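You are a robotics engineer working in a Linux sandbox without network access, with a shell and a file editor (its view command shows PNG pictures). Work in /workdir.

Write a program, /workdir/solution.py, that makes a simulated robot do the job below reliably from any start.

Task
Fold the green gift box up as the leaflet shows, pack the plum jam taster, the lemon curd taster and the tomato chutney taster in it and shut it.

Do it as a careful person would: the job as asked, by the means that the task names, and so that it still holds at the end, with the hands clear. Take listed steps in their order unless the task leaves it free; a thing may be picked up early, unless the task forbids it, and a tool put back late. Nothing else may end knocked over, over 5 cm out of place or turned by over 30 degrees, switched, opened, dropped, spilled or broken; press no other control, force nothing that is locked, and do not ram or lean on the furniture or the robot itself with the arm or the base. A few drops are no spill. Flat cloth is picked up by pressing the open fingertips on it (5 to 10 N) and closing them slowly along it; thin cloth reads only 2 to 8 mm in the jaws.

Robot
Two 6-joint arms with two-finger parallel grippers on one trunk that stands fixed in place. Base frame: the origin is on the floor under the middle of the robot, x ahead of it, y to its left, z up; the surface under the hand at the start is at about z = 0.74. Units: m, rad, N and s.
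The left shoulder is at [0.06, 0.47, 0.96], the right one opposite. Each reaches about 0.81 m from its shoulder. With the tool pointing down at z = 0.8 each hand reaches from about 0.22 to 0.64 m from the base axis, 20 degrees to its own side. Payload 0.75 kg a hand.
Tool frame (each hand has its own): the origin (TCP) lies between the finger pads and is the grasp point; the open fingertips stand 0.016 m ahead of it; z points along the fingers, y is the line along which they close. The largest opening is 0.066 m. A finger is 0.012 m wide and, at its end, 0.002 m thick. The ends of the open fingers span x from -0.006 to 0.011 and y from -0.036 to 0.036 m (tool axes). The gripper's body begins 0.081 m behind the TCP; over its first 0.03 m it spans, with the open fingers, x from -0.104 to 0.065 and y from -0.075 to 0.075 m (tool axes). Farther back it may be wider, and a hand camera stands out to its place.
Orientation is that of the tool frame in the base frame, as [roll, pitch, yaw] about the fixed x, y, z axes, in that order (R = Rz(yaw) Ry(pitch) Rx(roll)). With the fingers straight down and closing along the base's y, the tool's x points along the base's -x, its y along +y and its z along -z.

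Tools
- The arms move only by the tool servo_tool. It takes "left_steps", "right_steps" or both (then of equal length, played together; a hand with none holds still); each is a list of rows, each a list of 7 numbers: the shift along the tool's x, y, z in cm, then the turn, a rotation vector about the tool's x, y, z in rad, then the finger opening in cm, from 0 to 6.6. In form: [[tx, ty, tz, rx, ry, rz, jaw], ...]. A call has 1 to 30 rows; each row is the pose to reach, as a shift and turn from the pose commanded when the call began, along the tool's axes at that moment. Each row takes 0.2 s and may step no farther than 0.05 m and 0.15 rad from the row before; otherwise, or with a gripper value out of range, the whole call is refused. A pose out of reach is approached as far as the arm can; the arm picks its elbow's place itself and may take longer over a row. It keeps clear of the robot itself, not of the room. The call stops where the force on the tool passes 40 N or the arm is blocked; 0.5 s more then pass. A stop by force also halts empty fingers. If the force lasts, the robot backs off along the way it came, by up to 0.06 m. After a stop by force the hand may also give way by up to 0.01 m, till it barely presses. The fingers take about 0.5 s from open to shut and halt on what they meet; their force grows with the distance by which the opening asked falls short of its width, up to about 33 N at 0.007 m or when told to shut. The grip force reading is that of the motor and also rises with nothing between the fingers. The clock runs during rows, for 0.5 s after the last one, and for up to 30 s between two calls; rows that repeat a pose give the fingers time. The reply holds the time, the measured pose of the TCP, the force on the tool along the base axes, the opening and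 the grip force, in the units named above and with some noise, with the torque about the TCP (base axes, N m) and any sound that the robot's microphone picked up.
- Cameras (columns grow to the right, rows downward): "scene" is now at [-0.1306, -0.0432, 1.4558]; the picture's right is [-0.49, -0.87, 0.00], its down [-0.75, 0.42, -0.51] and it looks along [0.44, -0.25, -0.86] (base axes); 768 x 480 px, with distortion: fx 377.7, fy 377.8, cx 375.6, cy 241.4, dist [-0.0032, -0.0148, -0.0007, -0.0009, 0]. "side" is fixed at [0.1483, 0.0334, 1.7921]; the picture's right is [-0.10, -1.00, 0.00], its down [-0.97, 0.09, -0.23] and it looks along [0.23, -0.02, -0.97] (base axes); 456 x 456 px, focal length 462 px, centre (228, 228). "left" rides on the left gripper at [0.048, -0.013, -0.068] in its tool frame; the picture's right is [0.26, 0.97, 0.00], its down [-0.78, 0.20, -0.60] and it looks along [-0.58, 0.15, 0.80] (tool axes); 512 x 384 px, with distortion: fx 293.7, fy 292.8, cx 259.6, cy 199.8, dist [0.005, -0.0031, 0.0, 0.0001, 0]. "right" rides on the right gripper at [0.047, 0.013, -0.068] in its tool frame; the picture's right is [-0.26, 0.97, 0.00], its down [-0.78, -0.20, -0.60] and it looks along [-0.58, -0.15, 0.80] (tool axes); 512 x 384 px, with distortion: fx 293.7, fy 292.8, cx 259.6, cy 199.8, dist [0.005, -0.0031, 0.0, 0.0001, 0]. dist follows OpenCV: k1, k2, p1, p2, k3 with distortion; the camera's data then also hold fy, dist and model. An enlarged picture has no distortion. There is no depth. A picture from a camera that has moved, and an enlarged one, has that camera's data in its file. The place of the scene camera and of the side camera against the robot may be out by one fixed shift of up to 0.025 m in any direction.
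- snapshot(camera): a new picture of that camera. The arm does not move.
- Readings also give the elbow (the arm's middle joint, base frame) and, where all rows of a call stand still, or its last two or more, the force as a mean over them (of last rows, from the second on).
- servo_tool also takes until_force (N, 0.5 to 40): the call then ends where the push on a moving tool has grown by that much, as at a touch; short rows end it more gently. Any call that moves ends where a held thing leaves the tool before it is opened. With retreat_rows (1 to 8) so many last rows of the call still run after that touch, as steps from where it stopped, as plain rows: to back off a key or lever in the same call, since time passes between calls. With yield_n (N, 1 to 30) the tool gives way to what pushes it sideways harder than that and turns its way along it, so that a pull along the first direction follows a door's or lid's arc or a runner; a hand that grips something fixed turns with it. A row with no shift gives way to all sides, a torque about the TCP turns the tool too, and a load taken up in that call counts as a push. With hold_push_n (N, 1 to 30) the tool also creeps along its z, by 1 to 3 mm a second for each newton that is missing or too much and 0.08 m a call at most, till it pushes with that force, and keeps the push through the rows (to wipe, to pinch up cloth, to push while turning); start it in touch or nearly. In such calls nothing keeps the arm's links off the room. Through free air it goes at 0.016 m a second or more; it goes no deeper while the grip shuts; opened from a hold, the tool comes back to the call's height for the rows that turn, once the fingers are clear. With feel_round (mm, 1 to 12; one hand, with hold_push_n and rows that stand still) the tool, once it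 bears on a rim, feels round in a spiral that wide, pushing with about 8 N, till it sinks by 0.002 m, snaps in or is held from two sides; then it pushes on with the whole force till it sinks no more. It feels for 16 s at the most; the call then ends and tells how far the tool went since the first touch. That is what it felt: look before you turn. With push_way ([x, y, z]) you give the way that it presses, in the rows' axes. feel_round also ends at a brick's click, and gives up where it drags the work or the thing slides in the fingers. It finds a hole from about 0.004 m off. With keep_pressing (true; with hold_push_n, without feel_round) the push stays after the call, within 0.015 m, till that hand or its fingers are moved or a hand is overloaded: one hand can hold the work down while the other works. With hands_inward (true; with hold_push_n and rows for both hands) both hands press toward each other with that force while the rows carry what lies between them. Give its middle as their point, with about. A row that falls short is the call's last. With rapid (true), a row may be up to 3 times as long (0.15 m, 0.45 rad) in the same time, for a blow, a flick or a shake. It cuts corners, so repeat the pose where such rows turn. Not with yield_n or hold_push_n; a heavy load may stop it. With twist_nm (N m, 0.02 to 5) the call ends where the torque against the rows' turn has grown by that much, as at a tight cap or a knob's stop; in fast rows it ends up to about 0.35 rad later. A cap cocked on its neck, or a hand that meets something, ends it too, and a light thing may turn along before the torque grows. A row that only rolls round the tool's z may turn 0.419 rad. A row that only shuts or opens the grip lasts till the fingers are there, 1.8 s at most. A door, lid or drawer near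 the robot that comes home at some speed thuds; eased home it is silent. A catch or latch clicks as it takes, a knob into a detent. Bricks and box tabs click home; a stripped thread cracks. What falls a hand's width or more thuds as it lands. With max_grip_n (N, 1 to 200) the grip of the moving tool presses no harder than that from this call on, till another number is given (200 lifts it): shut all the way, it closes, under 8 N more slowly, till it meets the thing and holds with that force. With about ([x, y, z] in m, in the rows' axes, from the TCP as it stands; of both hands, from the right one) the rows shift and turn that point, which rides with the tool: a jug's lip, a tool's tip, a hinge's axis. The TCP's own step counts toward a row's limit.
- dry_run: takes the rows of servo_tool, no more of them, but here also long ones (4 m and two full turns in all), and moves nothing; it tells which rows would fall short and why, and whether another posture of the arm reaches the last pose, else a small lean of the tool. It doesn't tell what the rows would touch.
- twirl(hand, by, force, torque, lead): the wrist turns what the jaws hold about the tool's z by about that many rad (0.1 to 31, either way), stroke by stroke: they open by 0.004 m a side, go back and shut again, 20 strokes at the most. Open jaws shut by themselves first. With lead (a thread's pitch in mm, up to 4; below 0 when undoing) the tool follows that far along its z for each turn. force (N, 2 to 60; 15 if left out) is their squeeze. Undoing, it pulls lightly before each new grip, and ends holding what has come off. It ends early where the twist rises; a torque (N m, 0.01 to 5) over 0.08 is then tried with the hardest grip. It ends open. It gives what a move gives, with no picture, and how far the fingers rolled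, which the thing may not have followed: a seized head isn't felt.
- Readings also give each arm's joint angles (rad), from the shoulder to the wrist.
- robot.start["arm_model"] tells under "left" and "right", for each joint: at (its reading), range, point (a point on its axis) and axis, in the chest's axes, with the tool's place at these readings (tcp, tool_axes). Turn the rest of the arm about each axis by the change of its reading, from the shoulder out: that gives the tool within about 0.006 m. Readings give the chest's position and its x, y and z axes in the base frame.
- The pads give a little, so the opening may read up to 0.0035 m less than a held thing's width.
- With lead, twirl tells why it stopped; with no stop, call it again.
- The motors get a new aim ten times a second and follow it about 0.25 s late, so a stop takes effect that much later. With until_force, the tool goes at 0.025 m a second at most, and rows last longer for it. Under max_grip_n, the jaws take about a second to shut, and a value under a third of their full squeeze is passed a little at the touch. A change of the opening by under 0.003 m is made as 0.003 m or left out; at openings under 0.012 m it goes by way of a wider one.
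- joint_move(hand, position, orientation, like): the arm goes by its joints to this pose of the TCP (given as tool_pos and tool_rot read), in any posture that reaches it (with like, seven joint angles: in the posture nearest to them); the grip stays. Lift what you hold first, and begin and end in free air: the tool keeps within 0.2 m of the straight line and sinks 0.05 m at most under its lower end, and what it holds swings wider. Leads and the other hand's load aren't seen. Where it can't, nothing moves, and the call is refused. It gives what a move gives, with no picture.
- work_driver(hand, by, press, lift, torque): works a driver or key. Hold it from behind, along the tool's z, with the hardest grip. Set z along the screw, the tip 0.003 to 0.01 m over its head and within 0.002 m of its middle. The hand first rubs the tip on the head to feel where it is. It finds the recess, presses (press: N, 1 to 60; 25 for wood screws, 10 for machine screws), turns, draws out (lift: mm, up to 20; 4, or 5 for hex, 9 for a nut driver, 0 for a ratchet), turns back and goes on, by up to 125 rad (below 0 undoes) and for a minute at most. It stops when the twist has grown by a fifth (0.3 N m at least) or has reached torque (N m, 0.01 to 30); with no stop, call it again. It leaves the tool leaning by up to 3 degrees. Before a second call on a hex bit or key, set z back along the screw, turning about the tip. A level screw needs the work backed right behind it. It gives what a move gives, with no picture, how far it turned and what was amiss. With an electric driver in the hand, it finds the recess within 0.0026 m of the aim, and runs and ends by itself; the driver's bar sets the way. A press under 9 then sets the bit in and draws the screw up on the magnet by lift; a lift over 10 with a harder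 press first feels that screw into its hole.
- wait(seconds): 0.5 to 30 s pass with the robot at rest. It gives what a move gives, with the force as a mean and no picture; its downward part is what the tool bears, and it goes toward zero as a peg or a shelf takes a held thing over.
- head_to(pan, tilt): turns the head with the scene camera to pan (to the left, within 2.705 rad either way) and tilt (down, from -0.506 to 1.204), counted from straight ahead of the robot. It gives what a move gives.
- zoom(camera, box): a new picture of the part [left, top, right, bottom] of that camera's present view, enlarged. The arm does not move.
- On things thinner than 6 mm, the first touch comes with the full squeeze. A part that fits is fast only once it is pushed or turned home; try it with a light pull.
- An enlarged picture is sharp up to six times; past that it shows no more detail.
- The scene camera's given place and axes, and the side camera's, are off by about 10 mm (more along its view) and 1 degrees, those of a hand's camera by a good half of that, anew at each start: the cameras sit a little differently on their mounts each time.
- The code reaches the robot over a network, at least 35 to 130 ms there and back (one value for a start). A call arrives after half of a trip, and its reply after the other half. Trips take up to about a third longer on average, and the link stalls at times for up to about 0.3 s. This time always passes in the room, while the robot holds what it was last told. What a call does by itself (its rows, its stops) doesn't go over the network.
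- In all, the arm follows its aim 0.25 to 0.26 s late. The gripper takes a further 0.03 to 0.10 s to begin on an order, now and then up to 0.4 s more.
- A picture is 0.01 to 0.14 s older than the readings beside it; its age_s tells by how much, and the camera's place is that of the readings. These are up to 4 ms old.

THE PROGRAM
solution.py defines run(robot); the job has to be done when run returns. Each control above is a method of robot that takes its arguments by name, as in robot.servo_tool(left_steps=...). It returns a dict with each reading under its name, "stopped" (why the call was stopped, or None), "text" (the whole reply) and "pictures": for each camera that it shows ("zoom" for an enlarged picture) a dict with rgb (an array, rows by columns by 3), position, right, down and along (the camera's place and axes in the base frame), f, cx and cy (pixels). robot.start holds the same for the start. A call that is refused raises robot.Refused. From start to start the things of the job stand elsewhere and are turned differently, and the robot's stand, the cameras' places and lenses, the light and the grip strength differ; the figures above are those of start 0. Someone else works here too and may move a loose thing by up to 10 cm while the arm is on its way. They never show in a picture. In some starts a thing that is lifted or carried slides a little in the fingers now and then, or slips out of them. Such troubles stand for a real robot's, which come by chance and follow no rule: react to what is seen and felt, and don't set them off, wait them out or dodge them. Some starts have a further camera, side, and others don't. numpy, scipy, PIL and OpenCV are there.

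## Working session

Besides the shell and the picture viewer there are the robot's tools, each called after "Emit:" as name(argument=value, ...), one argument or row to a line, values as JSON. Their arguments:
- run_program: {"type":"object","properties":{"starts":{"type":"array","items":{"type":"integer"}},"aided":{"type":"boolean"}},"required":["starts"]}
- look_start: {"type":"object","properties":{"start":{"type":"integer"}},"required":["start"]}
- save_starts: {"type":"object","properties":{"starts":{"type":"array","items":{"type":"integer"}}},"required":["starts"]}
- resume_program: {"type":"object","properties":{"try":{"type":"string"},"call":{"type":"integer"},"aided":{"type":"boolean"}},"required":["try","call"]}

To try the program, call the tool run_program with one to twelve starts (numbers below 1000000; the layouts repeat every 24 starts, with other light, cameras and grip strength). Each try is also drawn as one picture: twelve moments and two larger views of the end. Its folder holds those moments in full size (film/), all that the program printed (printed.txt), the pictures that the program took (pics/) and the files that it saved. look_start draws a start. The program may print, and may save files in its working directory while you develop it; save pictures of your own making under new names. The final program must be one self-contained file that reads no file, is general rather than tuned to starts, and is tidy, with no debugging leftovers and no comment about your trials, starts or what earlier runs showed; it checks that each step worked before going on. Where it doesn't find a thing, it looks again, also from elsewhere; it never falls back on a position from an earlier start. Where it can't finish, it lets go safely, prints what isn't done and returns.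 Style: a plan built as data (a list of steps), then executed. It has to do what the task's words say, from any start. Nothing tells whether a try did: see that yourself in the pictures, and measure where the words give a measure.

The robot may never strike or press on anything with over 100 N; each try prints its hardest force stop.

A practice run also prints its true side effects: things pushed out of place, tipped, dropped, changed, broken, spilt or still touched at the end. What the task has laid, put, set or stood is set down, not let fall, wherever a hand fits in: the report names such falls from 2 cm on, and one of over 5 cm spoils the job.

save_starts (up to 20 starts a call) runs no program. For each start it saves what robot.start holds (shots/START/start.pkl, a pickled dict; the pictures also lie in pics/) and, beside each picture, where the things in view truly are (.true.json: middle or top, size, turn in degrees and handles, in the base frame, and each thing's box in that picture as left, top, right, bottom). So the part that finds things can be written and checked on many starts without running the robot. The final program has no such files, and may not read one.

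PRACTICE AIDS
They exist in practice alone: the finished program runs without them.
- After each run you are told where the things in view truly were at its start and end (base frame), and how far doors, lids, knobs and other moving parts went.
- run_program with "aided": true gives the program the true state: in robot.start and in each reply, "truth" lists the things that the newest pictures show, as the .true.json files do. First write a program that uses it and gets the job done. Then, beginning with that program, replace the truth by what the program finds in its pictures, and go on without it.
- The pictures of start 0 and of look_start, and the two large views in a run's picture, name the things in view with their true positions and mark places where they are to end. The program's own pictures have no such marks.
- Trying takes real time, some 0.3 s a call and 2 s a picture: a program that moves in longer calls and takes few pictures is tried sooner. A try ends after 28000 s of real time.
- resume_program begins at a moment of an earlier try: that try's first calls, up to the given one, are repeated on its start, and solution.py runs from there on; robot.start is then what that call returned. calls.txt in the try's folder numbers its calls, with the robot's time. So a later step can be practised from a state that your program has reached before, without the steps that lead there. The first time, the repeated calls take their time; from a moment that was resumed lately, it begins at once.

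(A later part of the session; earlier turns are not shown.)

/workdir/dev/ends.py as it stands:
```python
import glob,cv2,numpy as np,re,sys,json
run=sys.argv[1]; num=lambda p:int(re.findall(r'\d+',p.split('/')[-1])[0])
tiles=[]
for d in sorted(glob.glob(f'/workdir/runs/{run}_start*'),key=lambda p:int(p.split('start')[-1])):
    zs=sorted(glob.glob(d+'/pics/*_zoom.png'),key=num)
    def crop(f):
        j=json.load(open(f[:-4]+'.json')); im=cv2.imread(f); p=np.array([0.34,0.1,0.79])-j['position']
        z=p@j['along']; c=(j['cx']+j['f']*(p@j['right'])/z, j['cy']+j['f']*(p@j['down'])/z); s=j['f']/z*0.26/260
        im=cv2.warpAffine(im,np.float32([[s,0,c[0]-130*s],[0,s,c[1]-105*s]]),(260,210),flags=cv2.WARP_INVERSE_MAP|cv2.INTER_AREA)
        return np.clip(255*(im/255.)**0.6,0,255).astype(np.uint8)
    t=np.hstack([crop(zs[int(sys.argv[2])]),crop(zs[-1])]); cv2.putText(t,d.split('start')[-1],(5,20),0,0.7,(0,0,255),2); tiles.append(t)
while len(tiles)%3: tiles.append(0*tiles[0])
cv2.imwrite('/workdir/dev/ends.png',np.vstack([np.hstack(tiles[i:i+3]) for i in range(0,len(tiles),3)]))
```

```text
truly, parts that move: green gift box back wall turns from 90 (shut) to 0 (open) degrees: -0 at the start, -0 to 131.5 on the way, 91 at the end; green gift box right outer wall turns from 90 (shut) to 0 (open) degrees: -0 at the start, -0 to 90.4 on the way, 89.6 at the end; green gift box right back ear turns from 90 (shut) to 0 (open) degrees: 0 at the start, -0.1 to 147.4 on the way, 89.5 at the end; green gift box front wall turns from 90 (shut) to 0 (open) degrees: 0 at the start, 0 to 147 on the way, 89.4 at the end; green gift box right wall top turns from 90 (shut) to 0 (open) degrees: 0 at the start, 0 to 98.7 on the way, 93.5 at the end; green gift box left outer wall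 turns from 90 (shut) to 0 (open) degrees: -0 at the start, -0 to 90.5 on the way, 89.6 at the end; green gift box left back ear turns from 90 (shut) to 0 (open) degrees: 0 at the start, -2.3 to 152.4 on the way, 89.5 at the end; green gift box lid turns from 90 (shut) to 0 (open) degrees: -0 at the start, -2.9 to 90.4 on the way, 90.4 at the end
The box is packed and shut.

start 160: the program ran to its end; ended at 1542 s after 997 calls; force stops 0; side effects: none; picture: runs/108_start160/film.png
truly, at the start (base frame, m): green gift box middle [0.287, 0.163, 0.741], turned -100.0 degrees; plum jam taster middle [0.338, -0.117, 0.764], turned -164.0 degrees; green gift box inside top [0.291, 0.162, 0.743], turned -100.0 degrees; lemon curd taster middle [0.356, -0.177, 0.764], turned -164.0 degrees; tomato chutney taster middle [0.374, -0.238, 0.764], turned -164.0 degrees; taster tray middle [0.356, -0.177, 0.746], turned -164.0 degrees; green gift box right inner wall middle [0.252, -0.031, 0.741], turned to 0.0 degrees (shut 90.0, open 0.0); green gift box right wall top middle [0.259, 0.003, 0.741], turned to 0.0 degrees (shut 90.0, open 0.0); green gift box right back ear middle [0.353, 0.034, 0.741], turned to 0.0 degrees (shut 90.0, open 0.0); green gift box back wall middle [0.375, 0.147, 0.741], turned to -0.0 degrees (shut 90.0, open 0.0); green gift box right outer wall middle [0.265, 0.039, 0.741], turned to -0.0 degrees (shut 90.0, open 0.0); green gift box right lid wing middle [0.442, 0.027, 0.741], turned to 0.0 degrees (shut 90.0, open 0.0); green gift box front wall middle [0.2, 0.178, 0.741], turned to 0.0 degrees (shut 90.0, open 0.0); green gift box lid middle [0.461, 0.132, 0.741], turned to -0.0 degrees (shut 90.0, open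 0.0); green gift box left back ear middle [0.394, 0.26, 0.741], turned to 0.0 degrees (shut 90.0, open 0.0); green gift box left outer wall middle [0.31, 0.287, 0.741], turned to -0.0 degrees (shut 90.0, open 0.0)
truly, at the end (base frame, m): green gift box middle [0.34, 0.097, 0.741], turned -91.0 degrees; plum jam taster middle [0.362, 0.097, 0.762], turned -146.0 degrees; green gift box inside top [0.344, 0.097, 0.743], turned -91.0 degrees; lemon curd taster middle [0.325, 0.126, 0.762], turned -160.0 degrees; tomato chutney taster middle [0.324, 0.066, 0.762], turned -171.0 degrees; green gift box left wall top middle [0.341, 0.187, 0.807], turned to 86.0 degrees (shut 90.0, open 0.0); green gift box left outer wall middle [0.341, 0.19, 0.774], turned to 89.6 degrees (shut 90.0, open 0.0); green gift box left front ear middle [0.309, 0.187, 0.773], turned to 89.5 degrees (shut 90.0, open 0.0); green gift box left inner wall middle [0.341, 0.183, 0.775], turned to 93.3 degrees (shut 90.0, open 0.0); green gift box left lid wing middle [0.341, 0.176, 0.782], turned to 97.6 degrees (shut 90.0, open 0.0); green gift box left back ear middle [0.371, 0.187, 0.772], turned to 89.5 degrees (shut 90.0, open 0.0)
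truly, parts that move: green gift box right inner wall turns from 90 (shut) to 0 (open) degrees: 0 at the start, -0.2 to 98.9 on the way, 85.7 at the end; green gift box right wall top turns from 90 (shut) to 0 (open) degrees: 0 at the start, 0 to 99.7 on the way, 93.6 at the end; green gift box right back ear turns from 90 (shut) to 0 (open) degrees: 0 at the start, 0 to 144.9 on the way, 89.5 at the end; green gift box back wall turns from 90 (shut) to 0 (open) degrees: -0 at the start, -0 to 131.9 on the way, 91.1 at the end; green gift box right outer wall turns from 90 (shut) to 0 (open) degrees: -0 at the start, -0 to 90.4 on the way, 89.6 at the end; green gift box right lid wing turns from 90 (shut) to 0 (open) degrees: 0 at the start, -1.5 to 166.4 on the way, 97.4 at the end; green gift box front wall turns from 90 (shut) to 0 (open) degrees: 0 at the start, 0 to 147.4 on the way, 89.3 at the end; green gift box lid turns from 90 (shut) to 0 (open) degrees: -0 at the start, -1.9 to 90 on the way, 90 at the end
The box is packed and shut.

start 165: the program ran to its end; ended at 1497 s after 996 calls; force stops 0; side effects: none; picture: runs/108_start165/film.png
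truly, at the start (base frame, m): green gift box middle [0.374, 0.273, 0.741], turned -106.0 degrees; plum jam taster middle [0.426, -0.208, 0.764], turned 3.0 degrees; green gift box inside top [0.378, 0.272, 0.743], turned -106.0 degrees; lemon curd taster middle [0.423, -0.145, 0.764], turned 3.0 degrees; tomato chutney taster middle [0.42, -0.082, 0.764], turned 3.0 degrees; green gift box right outer wall middle [0.339, 0.152, 0.741], turned to -0.0 degrees (shut 90.0, open 0.0); green gift box front wall middle [0.289, 0.298, 0.741], turned to 0.0 degrees (shut 90.0, open 0.0); green gift box right front ear middle [0.258, 0.187, 0.741], turned to -0.0 degrees (shut 90.0, open 0.0); green gift box right wall top middle [0.328, 0.118, 0.741], turned to 0.0 degrees (shut 90.0, open 0.0); green gift box back wall middle [0.46, 0.248, 0.741], turned to -0.0 degrees (shut 90.0, open 0.0); green gift box right back ear middle [0.426, 0.138, 0.741], turned to 0.0 degrees (shut 90.0, open 0.0); green gift box right inner wall middle [0.319, 0.084, 0.741], turned to 0.0 degrees (shut 90.0, open 0.0); taster tray middle [0.423, -0.145, 0.746], turned 3.0 degrees; green gift box left outer wall middle [0.409, 0.394, 0.741], turned to -0.0 degrees (shut 90.0, open 0.0); green gift box left front ear middle [0.322, 0.408, 0.741], turned to -0.0 degrees (shut 90.0, open 0.0); green gift box left back ear middle [0.49, 0.359, 0.741], turned to 0.0 degrees (shut 90.0, open 0.0)
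truly, at the end (base frame, m): green gift box middle [0.341, 0.1, 0.741], turned -88.0 degrees; plum jam taster middle [0.374, 0.105, 0.762], turned -16.0 degrees; green gift box inside top [0.345, 0.1, 0.743], turned -88.0 degrees; lemon curd taster middle [0.329, 0.13, 0.762], turned -11.0 degrees; tomato chutney taster middle [0.351, 0.069, 0.762], turned -2.0 degrees; green gift box left wall top middle [0.337, 0.19, 0.807], turned to 82.3 degrees (shut 90.0, open 0.0); green gift box left outer wall middle [0.337, 0.193, 0.774], turned to 89.6 degrees (shut 90.0, open 0.0); green gift box left inner wall middle [0.337, 0.186, 0.775], turned to 97.1 degrees (shut 90.0, open 0.0); green gift box left front ear middle [0.306, 0.189, 0.773], turned to 89.5 degrees (shut 90.0, open 0.0); green gift box left back ear middle [0.368, 0.191, 0.772], turned to 89.5 degrees (shut 90.0, open 0.0); green gift box left lid wing middle [0.338, 0.179, 0.782], turned to 98.1 degrees (shut 90.0, open 0.0)
truly, parts that move: green gift box right outer wall turns from 90 (shut) to 0 (open) degrees: -0 at the start, -0 to 90.4 on the way, 89.6 at the end; green gift box front wall turns from 90 (shut) to 0 (open) degrees: 0 at the start, 0 to 147.7 on the way, 89.3 at the end; green gift box right front ear turns from 90 (shut) to 0 (open) degrees: -0 at the start, -30.6 to 156.9 on the way, 89.6 at the end; green gift box right wall top turns from 90 (shut) to 0 (open) degrees: 0 at the start, 0 to 98.3 on the way, 92.2 at the end; green gift box back wall turns from 90 (shut) to 0 (open) degrees: -0 at the start, -0 to 133.4 on the way, 91 at the end; green gift box right back ear turns from 90 (shut) to 0 (open) degrees: 0 at the start, 0 to 142.2 on the way, 89.5 at the end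; green gift box right inner wall turns from 90 (shut) to 0 (open) degrees: 0 at the start, -0.1 to 109.4 on the way, 87.2 at the end; green gift box left outer wall turns from 90 (shut) to 0 (open) degrees: -0 at the start, -0 to 90.4 on the way, 89.6 at the end
Could not pack the plum jam: a move was stopped in row 7 (right hand): the held thing left the tool; the commanded pose is now the measured one.
The box is packed and shut.

start 167: the program ran to its end; ended at 1544 s after 1042 calls; force stops 0; side effects: none; picture: runs/108_start167/film.png
truly, at the start (base frame, m): green gift box middle [0.353, 0.077, 0.741], turned -74.0 degrees; plum jam taster middle [0.374, -0.285, 0.764], turned -74.0 degrees; green gift box inside top [0.357, 0.078, 0.743], turned -74.0 degrees; lemon curd taster middle [0.434, -0.267, 0.764], turned -74.0 degrees; tomato chutney taster middle [0.495, -0.25, 0.764], turned -74.0 degrees; taster tray middle [0.434, -0.267, 0.746], turned -74.0 degrees; green gift box front wall middle [0.267, 0.053, 0.741], turned to 0.0 degrees (shut 90.0, open 0.0); green gift box left front ear middle [0.237, 0.164, 0.741], turned to -0.0 degrees (shut 90.0, open 0.0); green gift box left outer wall middle [0.319, 0.198, 0.741], turned to -0.0 degrees (shut 90.0, open 0.0); green gift box right front ear middle [0.299, -0.057, 0.741], turned to -0.0 degrees (shut 90.0, open 0.0); green gift box right outer wall middle [0.386, -0.044, 0.741], turned to -0.0 degrees (shut 90.0, open 0.0); green gift box back wall middle [0.439, 0.101, 0.741], turned to -0.0 degrees (shut 90.0, open 0.0); green gift box right inner wall middle [0.405, -0.113, 0.741], turned to 0.0 degrees (shut 90.0, open 0.0); green gift box left wall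 top middle [0.309, 0.233, 0.741], turned to 0.0 degrees (shut 90.0, open 0.0); green gift box left back ear middle [0.406, 0.211, 0.741], turned to 0.0 degrees (shut 90.0, open 0.0); green gift box right wall top middle [0.396, -0.079, 0.741], turned to 0.0 degrees (shut 90.0, open 0.0)
truly, at the end (base frame, m): green gift box middle [0.338, 0.094, 0.741], turned -91.0 degrees; plum jam taster middle [0.364, 0.094, 0.762], turned -80.0 degrees; green gift box inside top [0.342, 0.094, 0.743], turned -91.0 degrees; lemon curd taster middle [0.324, 0.125, 0.762], turned -76.0 degrees; tomato chutney taster middle [0.327, 0.062, 0.762], turned -70.0 degrees; green gift box left wall top middle [0.34, 0.185, 0.807], turned to 86.0 degrees (shut 90.0, open 0.0); taster tray middle [0.434, -0.267, 0.746], turned -74.0 degrees; green gift box left outer wall middle [0.34, 0.188, 0.774], turned to 89.6 degrees (shut 90.0, open 0.0); green gift box left front ear middle [0.308, 0.185, 0.773], turned to 89.8 degrees (shut 90.0, open 0.0); green gift box left inner wall middle [0.34, 0.181, 0.775], turned to 93.4 degrees (shut 90.0, open 0.0); green gift box left lid wing middle [0.34, 0.174, 0.781], turned to 96.9 degrees (shut 90.0, open 0.0); green gift box left back ear middle [0.37, 0.184, 0.772], turned to 89.8 degrees (shut 90.0, open 0.0)
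truly, parts that move: green gift box front wall turns from 90 (shut) to 0 (open) degrees: 0 at the start, 0 to 147.5 on the way, 89.3 at the end; green gift box left front ear turns from 90 (shut) to 0 (open) degrees: -0 at the start, -30.1 to 157.8 on the way, 89.8 at the end; green gift box left outer wall turns from 90 (shut) to 0 (open) degrees: -0 at the start, -0 to 90.5 on the way, 89.6 at the end; green gift box right front ear turns from 90 (shut) to 0 (open) degrees: -0 at the start, -29.7 to 157.8 on the way, 89.5 at the end; green gift box right outer wall turns from 90 (shut) to 0 (open) degrees: -0 at the start, -0 to 90.5 on the way, 89.6 at the end; green gift box back wall turns from 90 (shut) to 0 (open) degrees: -0 at the start, -0 to 132.5 on the way, 91.1 at the end; green gift box right inner wall turns from 90 (shut) to 0 (open) degrees: 0 at the start, -0.2 to 107.9 on the way, 86.1 at the end; green gift box left wall top turns from 90 (shut) to 0 (open) degrees: 0 at the start, -0.1 to 99.5 on the way, 86 at the end
Could not pack the plum jam: a move was stopped in row 7 (right hand): the held thing left the tool; the commanded pose is now the measured one.
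Could not pack the lemon curd: a move was stopped in row 5 (right hand): the held thing left the tool; the commanded pose is now the measured one.
The box is packed and shut.
```

```bash
cd /workdir && python3 dev/ends.py 108 -7; cat runs/108_start145/printed.txt; ls runs/108_start145 runs/108_start145/film; ls runs/108_start145/pics | wc -l; wc -l src/*; cat dev/b.sh; ls dev
```

```text
Could not lift the left back ear: the left back ear crease stands at 7 degrees, the back crease stands at -0 degrees.
Could not roll the right side wall in: the right outer crease stands at 48 degrees, the right top crease stands at 87 degrees, the right inner crease stands at 25 degrees.
Could not roll the right side wall in: the wall does not roll in.
Could not roll the right side wall in: the right outer crease stands at 48 degrees, the right top crease stands at 87 degrees, the right inner crease stands at 25 degrees.
Could not roll the right side wall in: the right outer crease stands at 48 degrees, the right top crease stands at 86 degrees, the right inner crease stands at 26 degrees.
Not done: roll the right side wall in; lift the rim of the left side wall; raise the left side wall; roll the left side wall in; pack the plum jam; pack the lemon curd; pack the tomato chutney; fold the flap; fold the left wing; fold the right wing; shut the lid; press the lid home
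runs/108_start145:
calls.txt
film
film.png
pics
printed.txt
solution.py

runs/108_start145/film:
00_0s.png
01_35s.png
02_77s.png
03_125s.png
04_188s.png
05_297s.png
06_485s.png
07_599s.png
08_740s.png
09_914s.png
10_1132s.png
11_1357s.png
192
   259 src/p1_base.py
   103 src/p2_vision.py
   157 src/p3_box.py
   271 src/p4_rig.py
   272 src/p5_find.py
   163 src/p6_moves.py
   432 src/p7_job.py
   397 src/p8_steps.py
   126 src/p9_plan.py
  2180 total
#!/bin/bash
# b.sh 'args of start'  -> dev build ; b.sh final -> clean build
cd /workdir
if [ "$1" = final ]; then cat src/p[1-9]*.py > solution.py
else cat src/p[1-9]*.py dev/dbg2.py > solution.py; [ -n "$2" ] && cat dev/$2 >> solution.py; printf '\ndef run(robot):\n    start(robot,%s)\n' "$1" >> solution.py; fi
python3 -c "import solution" && wc -l solution.py
008_start0.pkl
008_start23.pkl
b.sh
build.sh
cnt.py
dbg.py
dbg2.py
dbg_old.py
e1.py
e10.py
e11.py
e12.py
e13.py
e14.py
e15.py
e16.py
e17.py
e18.py
e19.py
e2.py
e20.py
e21.py
e22.py
e23.py
e24.py
e25.py
e26.py
e27.py
e28.py
e29.py
e3.py
e30.py
e31.py
e32.py
e33.py
e34.py
e35.py
e36.py
e37.py
e38.py
e39.py
e4.py
e40.py
e41.py
e42.py
e43.py
e44.py
e45.py
e46.py
e47.py
e48.py
e49.py
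e5.py
e50.py
e51.py
e52.py
e53.py
e54.py
e55.py
e56.py
e57.py
e59.py
e6.py
e60.py
e7.py
e8.py
e9.py
ends.png
ends.py
geo.py
j.png
kin0.py
lg.sh
lib0.py
lids.pkl
lids.png
mont.py
off.py
off2.py
on_level.py
roll.py
sv.py
t1.py
t10.py
t11.py
t12.py
t13.py
t14.py
t15.py
t16.py
t17.py
t18.py
t19.py
t2.py
t20.py
t21.py
t22.py
t23.py
t23b.py
t24.py
t25.py
t26.py
t27.py
t28.py
t29.py
t3.py
t30.py
t31.py
t32.py
t33.py
t34.py
t35.py
t36.py
t37.py
t38.py
t39.py
t4.py
t40.py
t41.py
t42.py
t43.py
t44.py
t45.py
t46.py
t47.py
t47b.py
t48.py
t49.py
t5.py
t50.py
t58.py
t6.py
t60.py
t61.py
t62.py
t63.py
t64.py
t65.py
t66.py
t67.py
t68.py
t69.py
t7.py
t70.py
t71.py
t72.py
t73.py
t74.py
t8.py
t9.py
tq.sh
tr.sh
util.py
vis0.py
```

View /workdir/runs/108_start145/film.png

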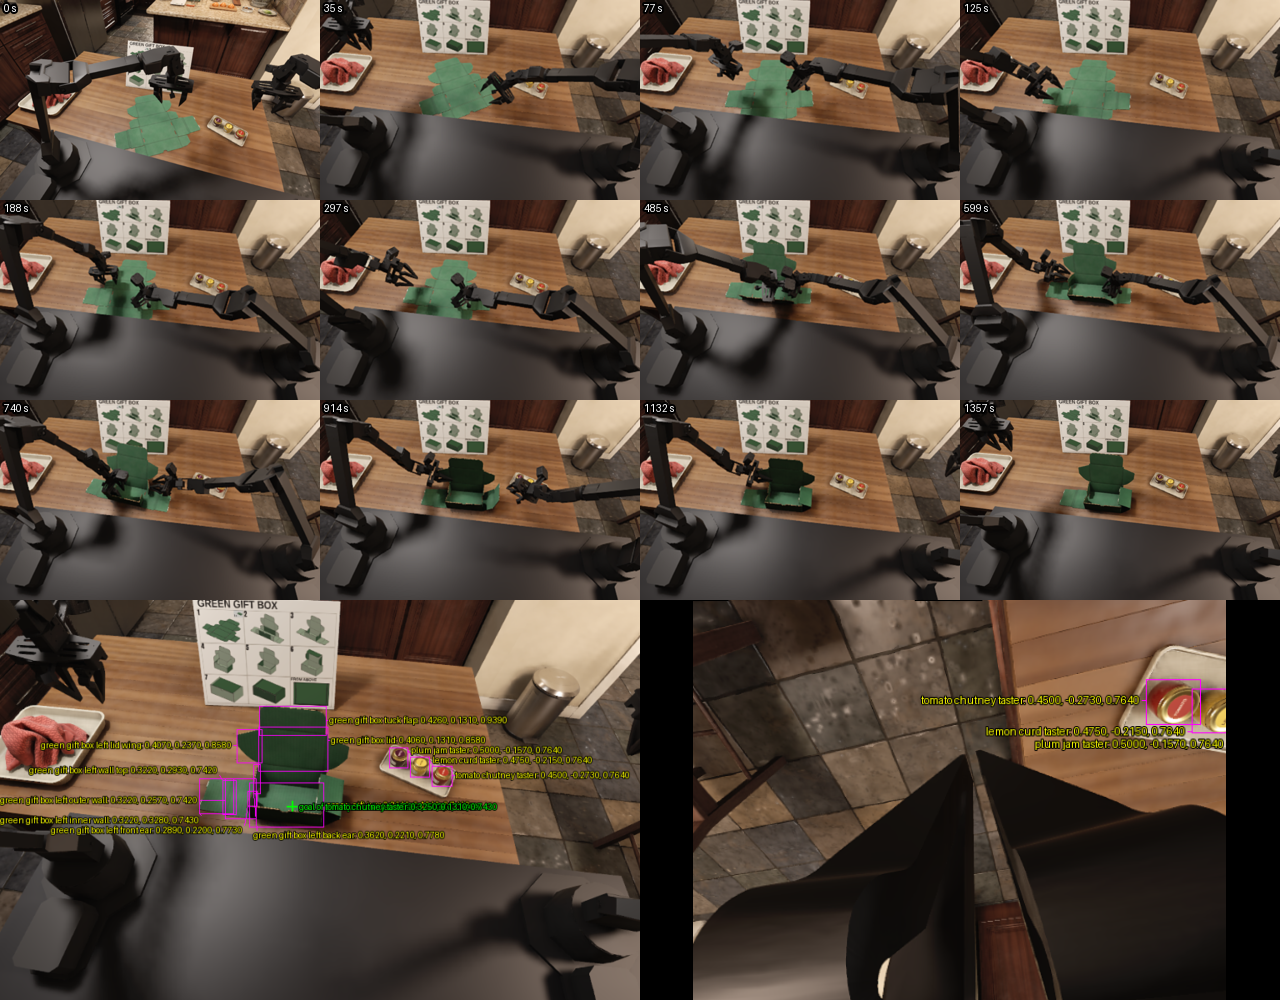

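View /workdir/dev/ends.png

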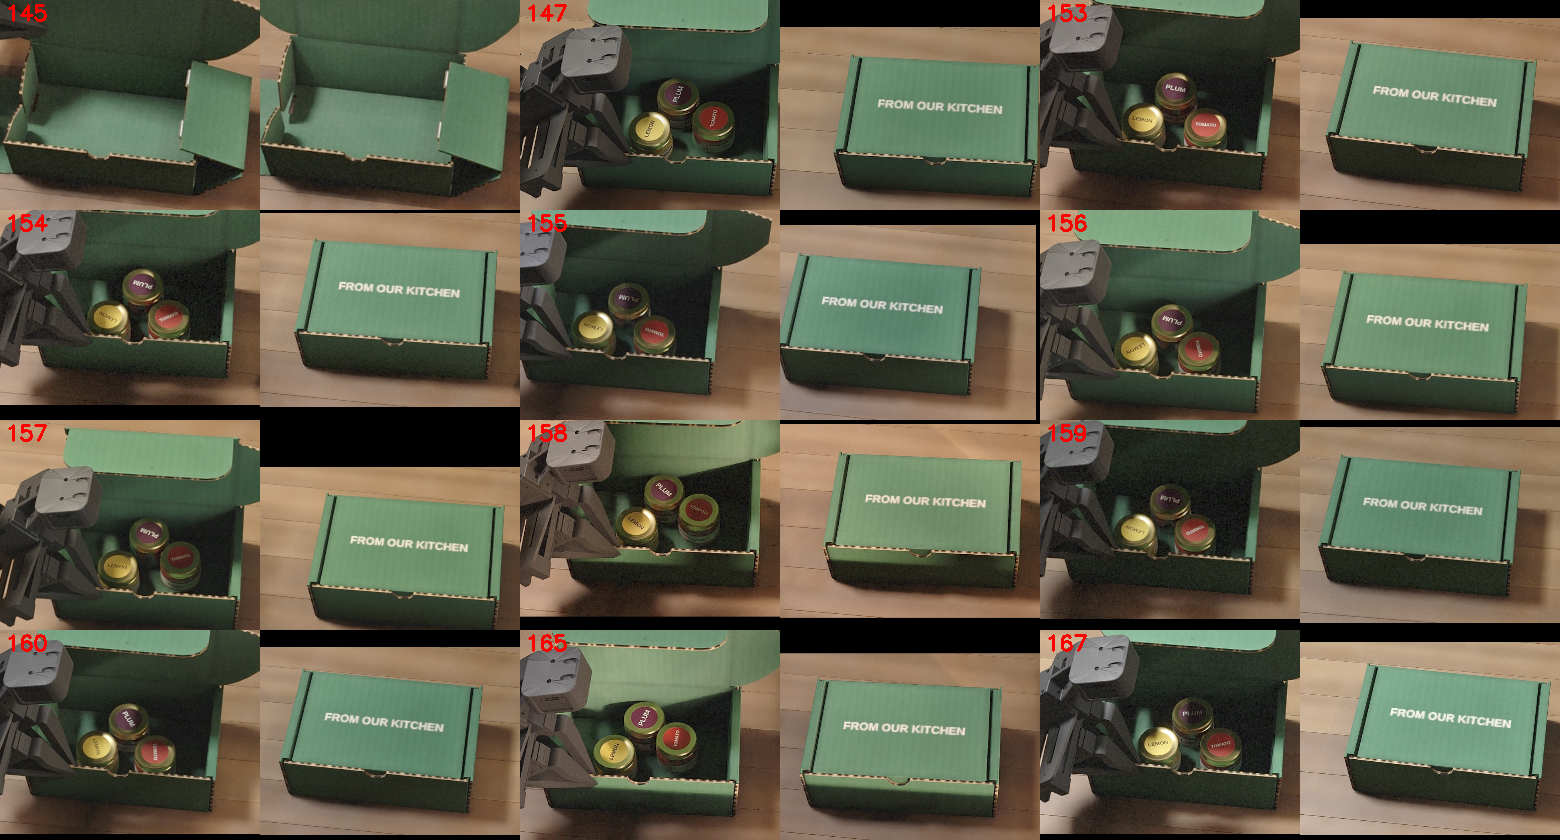

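```bash
cd /workdir && cat src/p8_steps.py src/p9_plan.py
```

```text
# ---------------------------------------------------------------- folding

def for_hand(hand, make, rows):
    """Aims made for the left side from rows of arguments, on this hand's side."""
    return [mirrored(make(*row), SIDE[hand]) for row in rows]


def feel_table(job, hand, edge):
    """The height beside a rim at which the fingertip just clears the table."""
    job.place(hand, [edge.at_rim(0, 7, 6)])
    before = np.inf
    for level in (-2, -4.5, -7, -9.5):
        job.play(hand, [edge.at_rim(0, 7, level)], 2)
        height = level + job.rig.miss(hand)[2]
        if before - height < 0.8:
            return height + 0.8
        before = height
    raise Failed("the finger does not find the table")


def lift_rim(job, hand, edge, top, seconds):
    """Lift a flat panel's rim by friction till it stays off the table, then get under it and bend it up to top."""
    def seat(force):
        job.place(hand, [edge.at_rim(0, 6, level + 3)])
        job.play(hand, [edge.at_rim(0, 5, level)] + [edge.at_rim(0, 0, level, f) for f in (1, force / 2, force)], 1.5)

    squeeze = (5, 6.5, 4, 8)[job.attempt % 4]
    job.approach(hand, [edge.at_rim(0, 7, 120), edge.at_rim(0), edge.behind(14), edge.behind(top)])
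    level = feel_table(job, hand, edge)
    seat(squeeze)
    job.play(hand, [edge.at_rim(angle, 0, level, squeeze) for angle in (3, 21)], 0.9, ease=0.008)
    job.dwell(5)
    job.play(hand, [edge.at_rim(12, 0, level, squeeze / 2), edge.at_rim(8, 2, level), edge.at_rim(6, 6, level)],
             2, ease=0.004)
    seat(4)
    job.play(hand, [edge.at_rim(4, 0, level - 1, 4), edge.behind(14, squeeze=4), edge.behind(20, squeeze=3)],
             1.5, ease=0.008)
    job.play(hand, [edge.behind(angle, squeeze=2) for angle in np.linspace(26, top, 5)], 5)
    job.dwell(seconds)
    off = edge.behind(top / 3, 14)
    job.play(hand, [edge.behind(top - 10), edge.behind(top / 2, 4), off, drawn_back(off, 0, 70)], 8)


def by_the_ear(wall, slants):
    """Aims that bring a finger under a flat wall's lifted ear, and aims that then pinch the ear and raise the wall."""
    beside = fork(wall, 0, -66, slants[0], -33, 60)
    way_in = [drawn_back(beside, 0, 60), drawn_back(beside, 0, 12), drawn_back(beside, -2, 2)]
    lift = [fork(wall, 0, depth, slants[0], -33, 60) for depth in (-58, -7)] + [fork(wall, 10, -7, slants[1], -35, 20)]
    lift += [fork(wall, 24, -7, slants[2], -31, 0)] * 3
    return way_in, lift + [fork(wall, angle, -7, 17, lean, 0) for angle, lean in ((45, -15), (62, 0), (80, 4), (95, 4))]


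def raise_back_wall(job):
    """Lift the back wall by its ear, take it in the jaws and bend it well past upright."""
    def at(*row):
        return fork("back", *row)

    angle = job.box.angles["back"]
    over = [at(a, 20, 17, lean, 0, down) for a, lean, down in (
        (78, 4, 12), (95, 5, 12), (108, 5, 11), (120, 6, 10), (131 + 4 * min(job.attempt, 2), 6, 9))]
    if angle < 50:
        way_in, lift = by_the_ear("back", (0, 4, 12))
        slide = [at(74, -7, 17, 4, 0), at(70, -7, 17, 4, 24), at(70, -7, 17, 4, 24), at(70, 20, 17, 4, 24)]
    else:
        beside = at(angle - 4, -70, 17, 0, 40)
        way_in, lift, slide = [drawn_back(beside, 0, 90), beside], [], [at(angle - 4, 20, 17, 0, 40)]
    job.approach("left", way_in + lift + slide + over)
    job.place("left", way_in[1:])
    if lift:
        job.play("left", lift, 6)
        job.dwell(2)
    job.play("left", slide + [at(74, 20, 17, 4, 0)] * 4 + over[:1], 7)
    job.expect(job.box.changed(angles={"back": 78}))
    job.release()
    job.firm("left", over[1:], limit=5, ways=LEVEL)
    job.dwell()
    job.play("left", [at(110, 20, 17, 5, 0, 8), at(90, 20, 17, 4, 0, 4), at(80, 20, 17, 3, 0)], 8)
    beside = at(72, -70, 18, 0, 30)
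    job.play("left", [at(72, 20, 17, 0, 30)] * 2 + [beside, drawn_back(beside, 0, 90)], 12)


def lift_front_wall(job):
    """Lift the front wall by its ear till it stays half way up."""
    way_in, lift = by_the_ear("front", (-15, -10, 2))
    beside = fork("front", 58, -70, 17, -8, 40)
    way_out = [fork("front", 62, -7, 17, 0, 0)] + [fork("front", 58, -7, 17, -4, 40)] * 2 + [
        beside, drawn_back(beside, 0, 90)]
    job.approach("left", way_in + lift + way_out)
    job.place("left", way_in[1:])
    job.play("left", lift, 6)
    job.dwell(2)
    job.play("left", way_out, 10)


def raise_front_wall(job):
    """Push the front wall over from behind, far enough for it to spring back upright."""
    edge, angle = Edge((-56.5, -30), -U, 64, -1), job.box.angles["front"]
    behind = edge.behind(angle - 6, 12)
    job.approach("left", [drawn_back(behind, 0, 90), behind, edge.behind(149)])
    job.place("left", [drawn_back(behind, 0, 90), behind], 15)
    job.play("left", [edge.behind(angle), edge.behind(max(angle, 75))], 5)
    job.firm("left", [edge.behind(a) for a in (95, 115, 135, 142, 149)], limit=10)
    job.dwell()
    off = edge.behind(76, 6)
    job.play("left", [edge.behind(a) for a in (125, 105, 85)] + [off, drawn_back(off, 0, 90)], 10)


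def fold_over(job, hand, angle, way):
    """Bend an ear or a wing square with the outer finger, then pinch it flat against its panel so that it stays."""
    job.approach(hand, sum(way.values(), []))
    if angle < 50:
        job.place(hand, way["first"][:1])
        job.play(hand, way["first"][1:], 10)
        job.firm(hand, way["bend"])
        job.dwell(2)
    job.place(hand, way["again"], 15)
    job.firm(hand, way["over"])
    job.dwell()
    job.play(hand, way["out"], 12)


def ear_way(hand, wall):
    stands, depth = (76, -16) if wall == "back" else (82, -19)

    def aims(*rows):
        return for_hand(hand, lambda more, *rest: at_ear(wall, stands + more, *rest), rows)

    first, out = aims((0, 70, 44, 22, True), (0, 42, 44, 22, True)), aims((8, depth, 44, 8), (4, 62, 44, 12))
    return dict(above=[drawn_back(first[0], 10, 110)], first=first,
                bend=aims((0, 39, 77, -11, True), (0, 32, 89, -23, True), (0, 20, 100, -34, True),
                          (0, 5, 105, -39, True), (0, -10, 104, -38, True)),
                again=aims((0, 60, 104, -38, True), (2, 58, 24, 20)),
                over=aims((2, 20, 24, 20), (3, 2, 28, 20), (5, depth, 26, 14), (8, depth, 12, 1.5)),
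                out=out + [drawn_back(out[-1], 10, 110)])


def fold_ear(job, hand, wall):
    fold_over(job, hand, job.box.angles[f"{hand} {wall} ear"], ear_way(hand, wall))


def fold_wing(job, hand):
    def aims(*rows):
        return for_hand(hand, lambda *row: at_wing(job.box.angles, *row), rows)

    first = aims((75, 44, 22), (46, 44, 22))
    fold_over(job, hand, job.box.angles[f"{hand} wing"], dict(
        above=[drawn_back(first[0], 20)], first=first,
        bend=aims((44, 79, -13), (38, 94, -28), (24, 106, -40), (6, 110, -44), (-12, 108, -42)),
        again=aims((65, 108, -42), (62, 24, 20)),
        over=aims((24, 24, 20), (2, 28, 20), (-24, 26, 14), (-24, 7.5, 1.5)),
        out=aims((-24, 62, 4), (62, 62, 4))))


def side_wall_angles(job, hand):
    """The outer wall's angle, how far the inner wall is rolled against it, and how far it will be under a finger."""
    angles = job.box.angles
    rolled = angles[f"{hand} top"] + angles[f"{hand} inner"]
    return angles[f"{hand} outer"], rolled, np.clip(1.4 * rolled + 11, 28, 70)


def raise_side_wall(job, hand):
    """Lift a side wall from under its rim till it stays half way up."""
    def aims(*rows):
        return for_hand(hand, lambda *row: on_side_wall(*row[:4], 0, *row[4:]), rows)

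    _, rolled, bent = side_wall_angles(job, hand)
    rolled = np.clip(rolled, 18, 45)
    first = aims((0, rolled, 14, 42, 0, 24), (0, rolled, 14, 42, 0))
    up = aims((12, (rolled + bent) / 2, 17, 45, 0), (30, bent, 20, 45, 10), (52, bent, 21, 45, 35),
              (72, bent, 21, 45, 55), (85, bent, 21, 45, 58))
    back = aims((60, rolled + 10, 20, 45, 40), (45, rolled, 18, 45, 30, 12))
    job.approach(hand, [drawn_back(first[0], 20, 70)] + first + up)
    job.place(hand, first[:1])
    job.play(hand, first[1:], 6)
    job.firm(hand, up)
    job.dwell()
    job.play(hand, back + [drawn_back(back[-1], 20, 60)], 10)


def is_locked(job, hand):
    return hand in job.locked


def roll_side_wall(job, hand):
    """Roll a side wall in over the ears, pinch its tabs across the floor and work them down into their slots.
    The finger starts close to the inner crease, so that the stiffer top crease takes its share of the bend."""
    def aims(*rows):
        return for_hand(hand, lambda *row: on_side_wall(*row[:4], 33, *row[4:]), rows)

    def at(*row, **options):
        return at_side_wall(SIDE[hand], *row, **options)

    (outer, rolled, bent), clicks = side_wall_angles(job, hand), job.rig.clicks
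    first = aims((min(outer - 3, 80), min(rolled, 45), 26, 45, 30, 14))
    roll = aims(*[row for row in ((58, bent - 12, 30, 45, 35), (76, bent - 10, 46, 45, 40),
                                  (90, bent - 4, 49, 45, 40, 0, 2)) if row[0] > outer],
                (90, 72, 47, 42, 40, 0, 5), (90, 92, 44, 35, None, 0, 5), (90, 115, 40, 25, None, 0, 5),
                (90, 138, 34, 14, None, 0, 3), (90, 142, 10, 4), (90, 152, 9, 0))
    if rolled > 75:
        first, roll = aims((88, 92, 44, 35, 32, 60)), roll[-5:]
    if hand not in job.locked:
        job.approach(hand, [drawn_back(first[0], 20, 60)] + first + roll)
        job.place(hand, first)
        for aim in roll:
            job.firm(hand, [aim])
            if norm(job.rig.miss(hand)) > 14:
                raise Failed("the wall does not roll in")
        for _ in range(3):
            for width, jaw in ((28, 28), (22, 20), (16, 10), (11, 3)):
                job.play(hand, [at(18, jaw, middle=95 - width / 2)] * 3, 4)
            job.rig.limit_grip(hand, 6)
            job.dwell(1)
            for height, force in ((16, 4), (13, 8), (10, 12)):
                job.play(hand, [at(height, 3, force)], 2)
            job.play(hand, [at(10, 3)] + [at(10, 20)] * 2)
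            job.rig.limit_grip(hand, 200)
            if job.rig.clicks > clicks:
                job.lock(hand)
                break
        job.play(hand, [at(13, 28)] * 2)
    else:
        job.approach(hand, [at(150, 28), at(13, 28)])
        job.place(hand, [at(150, 28)])
    job.place(hand, [at(80, 28), at(80, 4, middle=88)], 15)
    job.play(hand, [at(72, 4, force, 88) for force in (8, 16, 24)], 3)
    job.dwell(2)
    job.play(hand, [at(72, 4, middle=88), at(85, 4), drawn_back(at(85, 4), 60)], 15)
    if job.rig.clicks > clicks:
        job.lock(hand)


def fold_flap(job):
    """Take the flap in the jaws and bend it well past square."""
    start, peak = job.box.angles["flap"], 135 + 6 * min(job.attempt, 2)
    rest = 0.62 * peak - 6

    def at(angle, jaw):
        return at_flap(job.box.angles, angle, jaw)

    turn = [at(angle, 0) for angle in np.linspace(start, peak, 6)[1:]]
    job.approach("left", [drawn_back(at(start, 30), 50), at(start, 30)] + turn)
    job.place("left", [drawn_back(at(start, 30), 35)])
    job.play("left", [at(start, 30)], 12)
    job.play("left", [at(start, 0)] * 4)
    job.firm("left", turn, 9, 4)
    job.dwell()
    job.play("left", [at(peak - 25, 0), at(rest, 0)], 9)
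    job.play("left", [at(rest, 24)] * 3 + [drawn_back(at(rest, 24), 60)], 15)


def shut_lid(job):
    """Bring the lid down by its corner, keeping the flap bent in so that it passes inside the front wall."""
    first = with_jaw(over_corner(0, 77, -24), 56)
    way = [over_corner(*row) for row in ((15, 84, -18), (30, 97, -3), (42, 109, 8), (52, 112, 15), (60, 112, 21),
                                         (66, 110, 24), (69, 104, 22, 0, 60), (80, 97, 12, 0, 66), (89, 90, 5, 0, 66))]
    job.approach("left", [drawn_back(first, 10, 50), first] + way)
    job.place("left", [drawn_back(first, 10, 15)])
    job.play("left", [first], 10)
    job.firm("left", way, 6, 4)
    job.dwell()
    job.play("left", [way[-1], drawn_back(way[-1], 0, 10), drawn_back(way[-1], 0, 80)], 8)
    job.expect(job.box.changed(angles={"flap": 88}))


def press_lid(job):
    """Press the lid level with the walls and ease off slowly."""
    job.approach("left", [on_lid(110), on_lid()])
    job.confirm()
    job.place("left", [on_lid(110), on_lid(35)])
    job.play("left", [on_lid(), on_lid(0, 10 + 2 * job.attempt)], 3)
    job.dwell()
    job.play("left", [on_lid(), on_lid(12)], 1.5)
    job.play("left", [on_lid(110)], 12)
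    job.clear_view()


def is_home(job):
    return lid_lies_flush(job.rig.look_at(job.box.points()), job.box)


# ---------------------------------------------------------------- packing

CARRY_HEIGHT = 82
LOOKOUTS = ((400, -150), (400, -350), (560, -350), (560, -150), (480, -20))


def is_packed(job, name):
    return name in job.packed


def grasp_azimuth(job, name, tilt, put):
    """The side from which the right hand can take a jar with most room and then go on to put."""
    arm, foot = job.rig.arms["right"], job.jars[name]
    others = [JAR_POINTS + other for key, other in job.jars.items() if key != name]
    things = cKDTree(np.vstack([job.box.points(), *others]))
    radial, best = np.degrees(np.arctan2(*(foot - arm.points[0])[1::-1])), (-np.inf, None)
    for turn in sorted(range(-180, 90, 10), key=lambda turn: abs(turn + 30)):
        grasp = at_jar(foot, tilt, radial + turn, 58)
        above = drawn_back(grasp, 0, CARRY_HEIGHT)
        room = min(*room_for([grasp], things), 9)
        if room > best[0] + 0.5 and arm.posture([above.pose, grasp.pose, above.pose, put.pose]) is not None:
            best = room, radial + turn
    if best[0] < -4:
        raise Failed(f"the right hand can't get at the {name}")
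    return best[1]


def seek_jar(job, name):
    """Look for a jar with the head's camera and, if that doesn't show it, with the right hand's."""
    job.find_jars()
    for spot in LOOKOUTS:
        if name in job.jars:
            return
        job.rig.travel("right", [hand_pose(np.array([spot[0] - 110, spot[1], TABLE + 230]), -UP, V)])
        foot = find_jar(job.rig.look("right"), name, np.subtract(spot, 160), np.add(spot, 160), JAR_FOOT)
        if foot is not None:
            job.jars[name] = foot
    if name not in job.jars:
        raise Failed(f"the {name} is not in sight")


def holds_jar(arm):
    return abs(arm.width - JAR_WIDTH + 2) < 3


def grasp_jar(job, name, take):
    """Come down on a jar under the eye of the hand's camera and shut the jaws on its lid."""
    rig = job.rig
    for height in (70, 35):
        rig.move({"right": [take(58, height)] * 2}, free=True)
        rig.settle(["right"])
        foot = find_jar(rig.look("right"), name, job.jars[name][:2] - 45, job.jars[name][:2] + 45, JAR_FOOT)
        if foot is None or (height < 50 and norm(foot - job.jars[name]) > 10):
            raise Failed(f"the {name} is not under the hand")
        job.jars[name] = foot
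    rig.move({"right": [take(58, 22), take(58, 0)]}, 12, free=True)
    rig.settle(["right"])
    rig.move({"right": [take(30, 0)] * 4})
    if not holds_jar(rig.arms["right"]):
        raise Failed(f"the {name} is not in the jaws")


def set_jar_down(rig, at):
    """Lower the held jar from above a place, let go and draw the hand up; at gives the aims there."""
    for height, pace in ((50, 15), (7, 10)):
        rig.move({"right": [at(30, height)]}, pace, free=True, holding=True)
        rig.settle(["right"])
    rig.move({"right": [at(30, -1.5)]}, 3, holding=True)
    rig.move({"right": [at(50, -1)] * 3})
    rig.move({"right": [at(50, 20)] + [drawn_back(at(50, 20), 20, 50)] * 3}, 12)


def carry_jar(job, name, place, tilt):
    """Bring a jar to its place, or back to where it stood if the way turns out to be barred."""
    rig, arm = job.rig, job.rig.arms["right"]

    def put(jaw, up):
        return job.placed(drawn_back(at_jar(np.array([*place, CARD]), tilt, 0, jaw), 0, up))

    def take(jaw, up):
        return drawn_back(at_jar(job.jars[name], tilt, azimuth, jaw), 0, up)

    azimuth = grasp_azimuth(job, name, tilt, put(30, CARRY_HEIGHT))
    rig.travel("right", [aim.pose for aim in (take(58, 90), take(58, 0), take(58, 90),
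                                              put(30, CARRY_HEIGHT), put(30, 0))])
    grasp_jar(job, name, take)
    try:
        rig.move({"right": [take(30, 20), take(30, CARRY_HEIGHT)]}, 15, holding=True)
        rig.move({"right": [put(30, CARRY_HEIGHT)]}, 25, holding=True)
        job.confirm()
        set_jar_down(rig, put)
    except Failed:
        if holds_jar(arm):
            up = drawn_back(Aim(arm.pose, 30), 0, take(30, CARRY_HEIGHT).pose[2, 3] - arm.pose[2, 3])
            rig.move({"right": [up, take(30, CARRY_HEIGHT)]}, 20, holding=True)
            set_jar_down(rig, take)
        raise


def pack_jar(job, name, place, tilt):
    """Stand a jar at a place on the box's floor; tilt keeps the hand clear of the lid."""
    def is_there(foot):
        return foot is not None and norm(foot - carry(job.box.pose, (*place, CARD))) < 9

    job.survey()
    seek_jar(job, name)
    foot = job.jars[name]
    if not is_there(foot):
        carry_jar(job, name, place, tilt)
        middle = job.box.pose[:2, 3]
        foot = find_jar(job.rig.look("right"), name, middle - 80, middle + 80, TABLE + CARD)
    if is_there(foot):
        job.packed.add(name)
        del job.jars[name]
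    job.clear_view()


# ---------------------------------------------------------------- the plan

class Step:
    """An action, with where the box stands and how it is held for it. It is done when the creases in gives
    together fall short of their usual angles by less than slack, and check, if there is one, agrees."""

    def __init__(self, text, action, arguments=(), station=None, hold=None, gives=None, slack=12, check=None):
        self.text, self.action, self.arguments = text, action, arguments
        self.station, self.hold = station, hold
        self.gives, self.slack, self.check = gives or {}, slack, check
        self.failures = 0

    def has_result(self, job):
        short = sum(usual - job.box.angles[name] for name, usual in self.gives.items())
        return short < self.slack and (self.check is None or self.check(job, *self.arguments[:1]))

    def perform(self, job):
        job.attempt = self.failures
        if self.station:
            self.station.bring(job)
            job.take_hold(self.hold)
        self.action(job, *self.arguments)
        if self.gives:
            job.clear_view(self.gives)
            job.survey(self.gives)
        if not self.has_result(job):
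            found = [f"the {name} crease stands at {job.box.angles[name]:.0f} degrees" for name in self.gives]
            raise Failed(", ".join(found) or "it is not where it should be")


def ear_step(hand, wall, station, hold):
    return Step(f"fold the {hand} {wall} ear in", fold_ear, (hand, wall), station, hold, {f"{hand} {wall} ear": 88}, 14)


def side_wall_steps(hand, station, hold, rolling_station, rolling_hold):
    outer, top, inner = (f"{hand} {part}" for part in ("outer", "top", "inner"))
    return [
        Step(f"lift the rim of the {hand} side wall", lift_rim, (hand, side_edge(SIDE[hand]), 60, 3), station, hold,
             {inner: 8, top: 8, outer: 0}, 8),
        Step(f"raise the {hand} side wall", raise_side_wall, (hand,), station, hold, {outer: 48}, 18),
        Step(f"roll the {hand} side wall in", roll_side_wall, (hand,), rolling_station, rolling_hold,
             {outer: 90, top: 90, inner: 90}, 40, is_locked),
    ]


def pack_step(name, place, tilt, station):
    return Step(f"pack the {name}", pack_jar, (name, place, tilt), station, check=is_packed)


def make_plan():
    for_back = Station(340, 225, 0, ahead=range(-80, 1, 8))
    for_front = Station(380, 222, -2)
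    for_right_ears = Station(365, 222, -9, ahead=range(-20, 31, 10), turns=range(-12, 9, 4), ways=[
        sum(ear_way("right", "front").values(), []), sum(ear_way("right", "back").values(), []),
        [side_edge(RIGHT).at_rim(0, 7), side_edge(RIGHT).behind(62)],
        for_hand("right", on_side_wall, [(0, 20, 14, 42, 0, 0, gap) for gap in (24, 0)])])
    for_sides = Station(335, 120, 0)
    for_jars = Station(345, 105, 40)
    for_lid = Station(340, 100, 0)
    back_pin = Pin("right", (12, -50), 42, 52, 60)
    front_pin = Pin("right", (28, -70), 48, 84, 16)
    left_pin = Pin("left", (-5, 30), 25, 90, 40)
    inner_pin = Pin("right", (-10, -25), 18, 70, 6, roll=165, height=190)
    right_grip = FrontHold("right")
    return [
        Step("find the blank", find_box),
        Step("calibrate the arms on the blank", calibrate_on_blank),
        Step("slide the blank into place and calibrate there", calibrate_on_blank, (), for_back),
        Step("lift the left back ear", lift_rim, ("left", Edge((85, 90), V, 51.5, 1), 46, 1), for_back, back_pin,
             {"left back ear": 19, "back": 0}, 10),
        Step("raise the back wall", raise_back_wall, (), for_back, back_pin, {"back": 73}, 9),
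        Step("lift the left front ear", lift_rim, ("left", Edge((-85, 90), V, 51.5, 1), 46, 1), for_front, front_pin,
             {"left front ear": 19, "front": 0}, 10),
        Step("lift the front wall", lift_front_wall, (), for_front, front_pin, {"front": 52, "left front ear": 8}, 28),
        Step("raise the front wall", raise_front_wall, (), for_front, front_pin, {"front": 87}, 13),
        ear_step("left", "front", for_front, front_pin),
        ear_step("left", "back", for_front, front_pin),
        ear_step("right", "front", for_right_ears, left_pin),
        ear_step("right", "back", for_right_ears, left_pin),
        *side_wall_steps("right", for_right_ears, left_pin, for_sides, LidHold()),
        *side_wall_steps("left", for_sides, inner_pin, for_sides, inner_pin),
        pack_step("plum jam", (24, 0), 27, for_jars),
        pack_step("lemon curd", (-15, 31), 17, for_jars),
        pack_step("tomato chutney", (-15, -31), 17, for_jars),
        Step("fold the flap", fold_flap, (), for_lid, right_grip, {"flap": 78}, 10),
        Step("fold the left wing", fold_wing, ("left",), for_lid, right_grip, {"left wing": 98}),
        Step("fold the right wing", fold_wing, ("right",), for_lid, FrontHold("left"), {"right wing": 98}),
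        Step("shut the lid", shut_lid, (), for_lid, TopHold(), {"lid": 90}, 15),
        Step("press the lid home", press_lid, (), for_lid, check=is_home),
    ]


def recover(job, plan, index):
    """After a failed step: clear the hands, see how things stand and give the step to go on with."""
    job.back_off()
    if plan[index].station is None:
        return index
    before, step = plan[index - 1:index + 1]
    job.survey({name: job.box.angles[name] for name in before.gives} | step.gives, -100)
    if not before.has_result(job):
        return index - 1
    return index + bool(step.gives and step.has_result(job))


def execute(job, plan, attempts=4):
    """Do the steps in turn, each till it has worked; gives those that are left undone."""
    index, troubles = 0, (Failed, job.rig.robot.Refused)
    while index < len(plan) and plan[index].failures < attempts:
        try:
            plan[index].perform(job)
            index += 1
        except troubles as trouble:
            print(f"Could not {plan[index].text}: {trouble}.")
            plan[index].failures += 1
            try:
                index = recover(job, plan, index)
            except troubles as further:
                print(f"Could not recover: {further}.")
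    return plan[index:]


def run(robot):
    undone = execute(Job(robot), make_plan())
    print("Not done: " + "; ".join(step.text for step in undone) if undone else "The box is packed and shut.")
```

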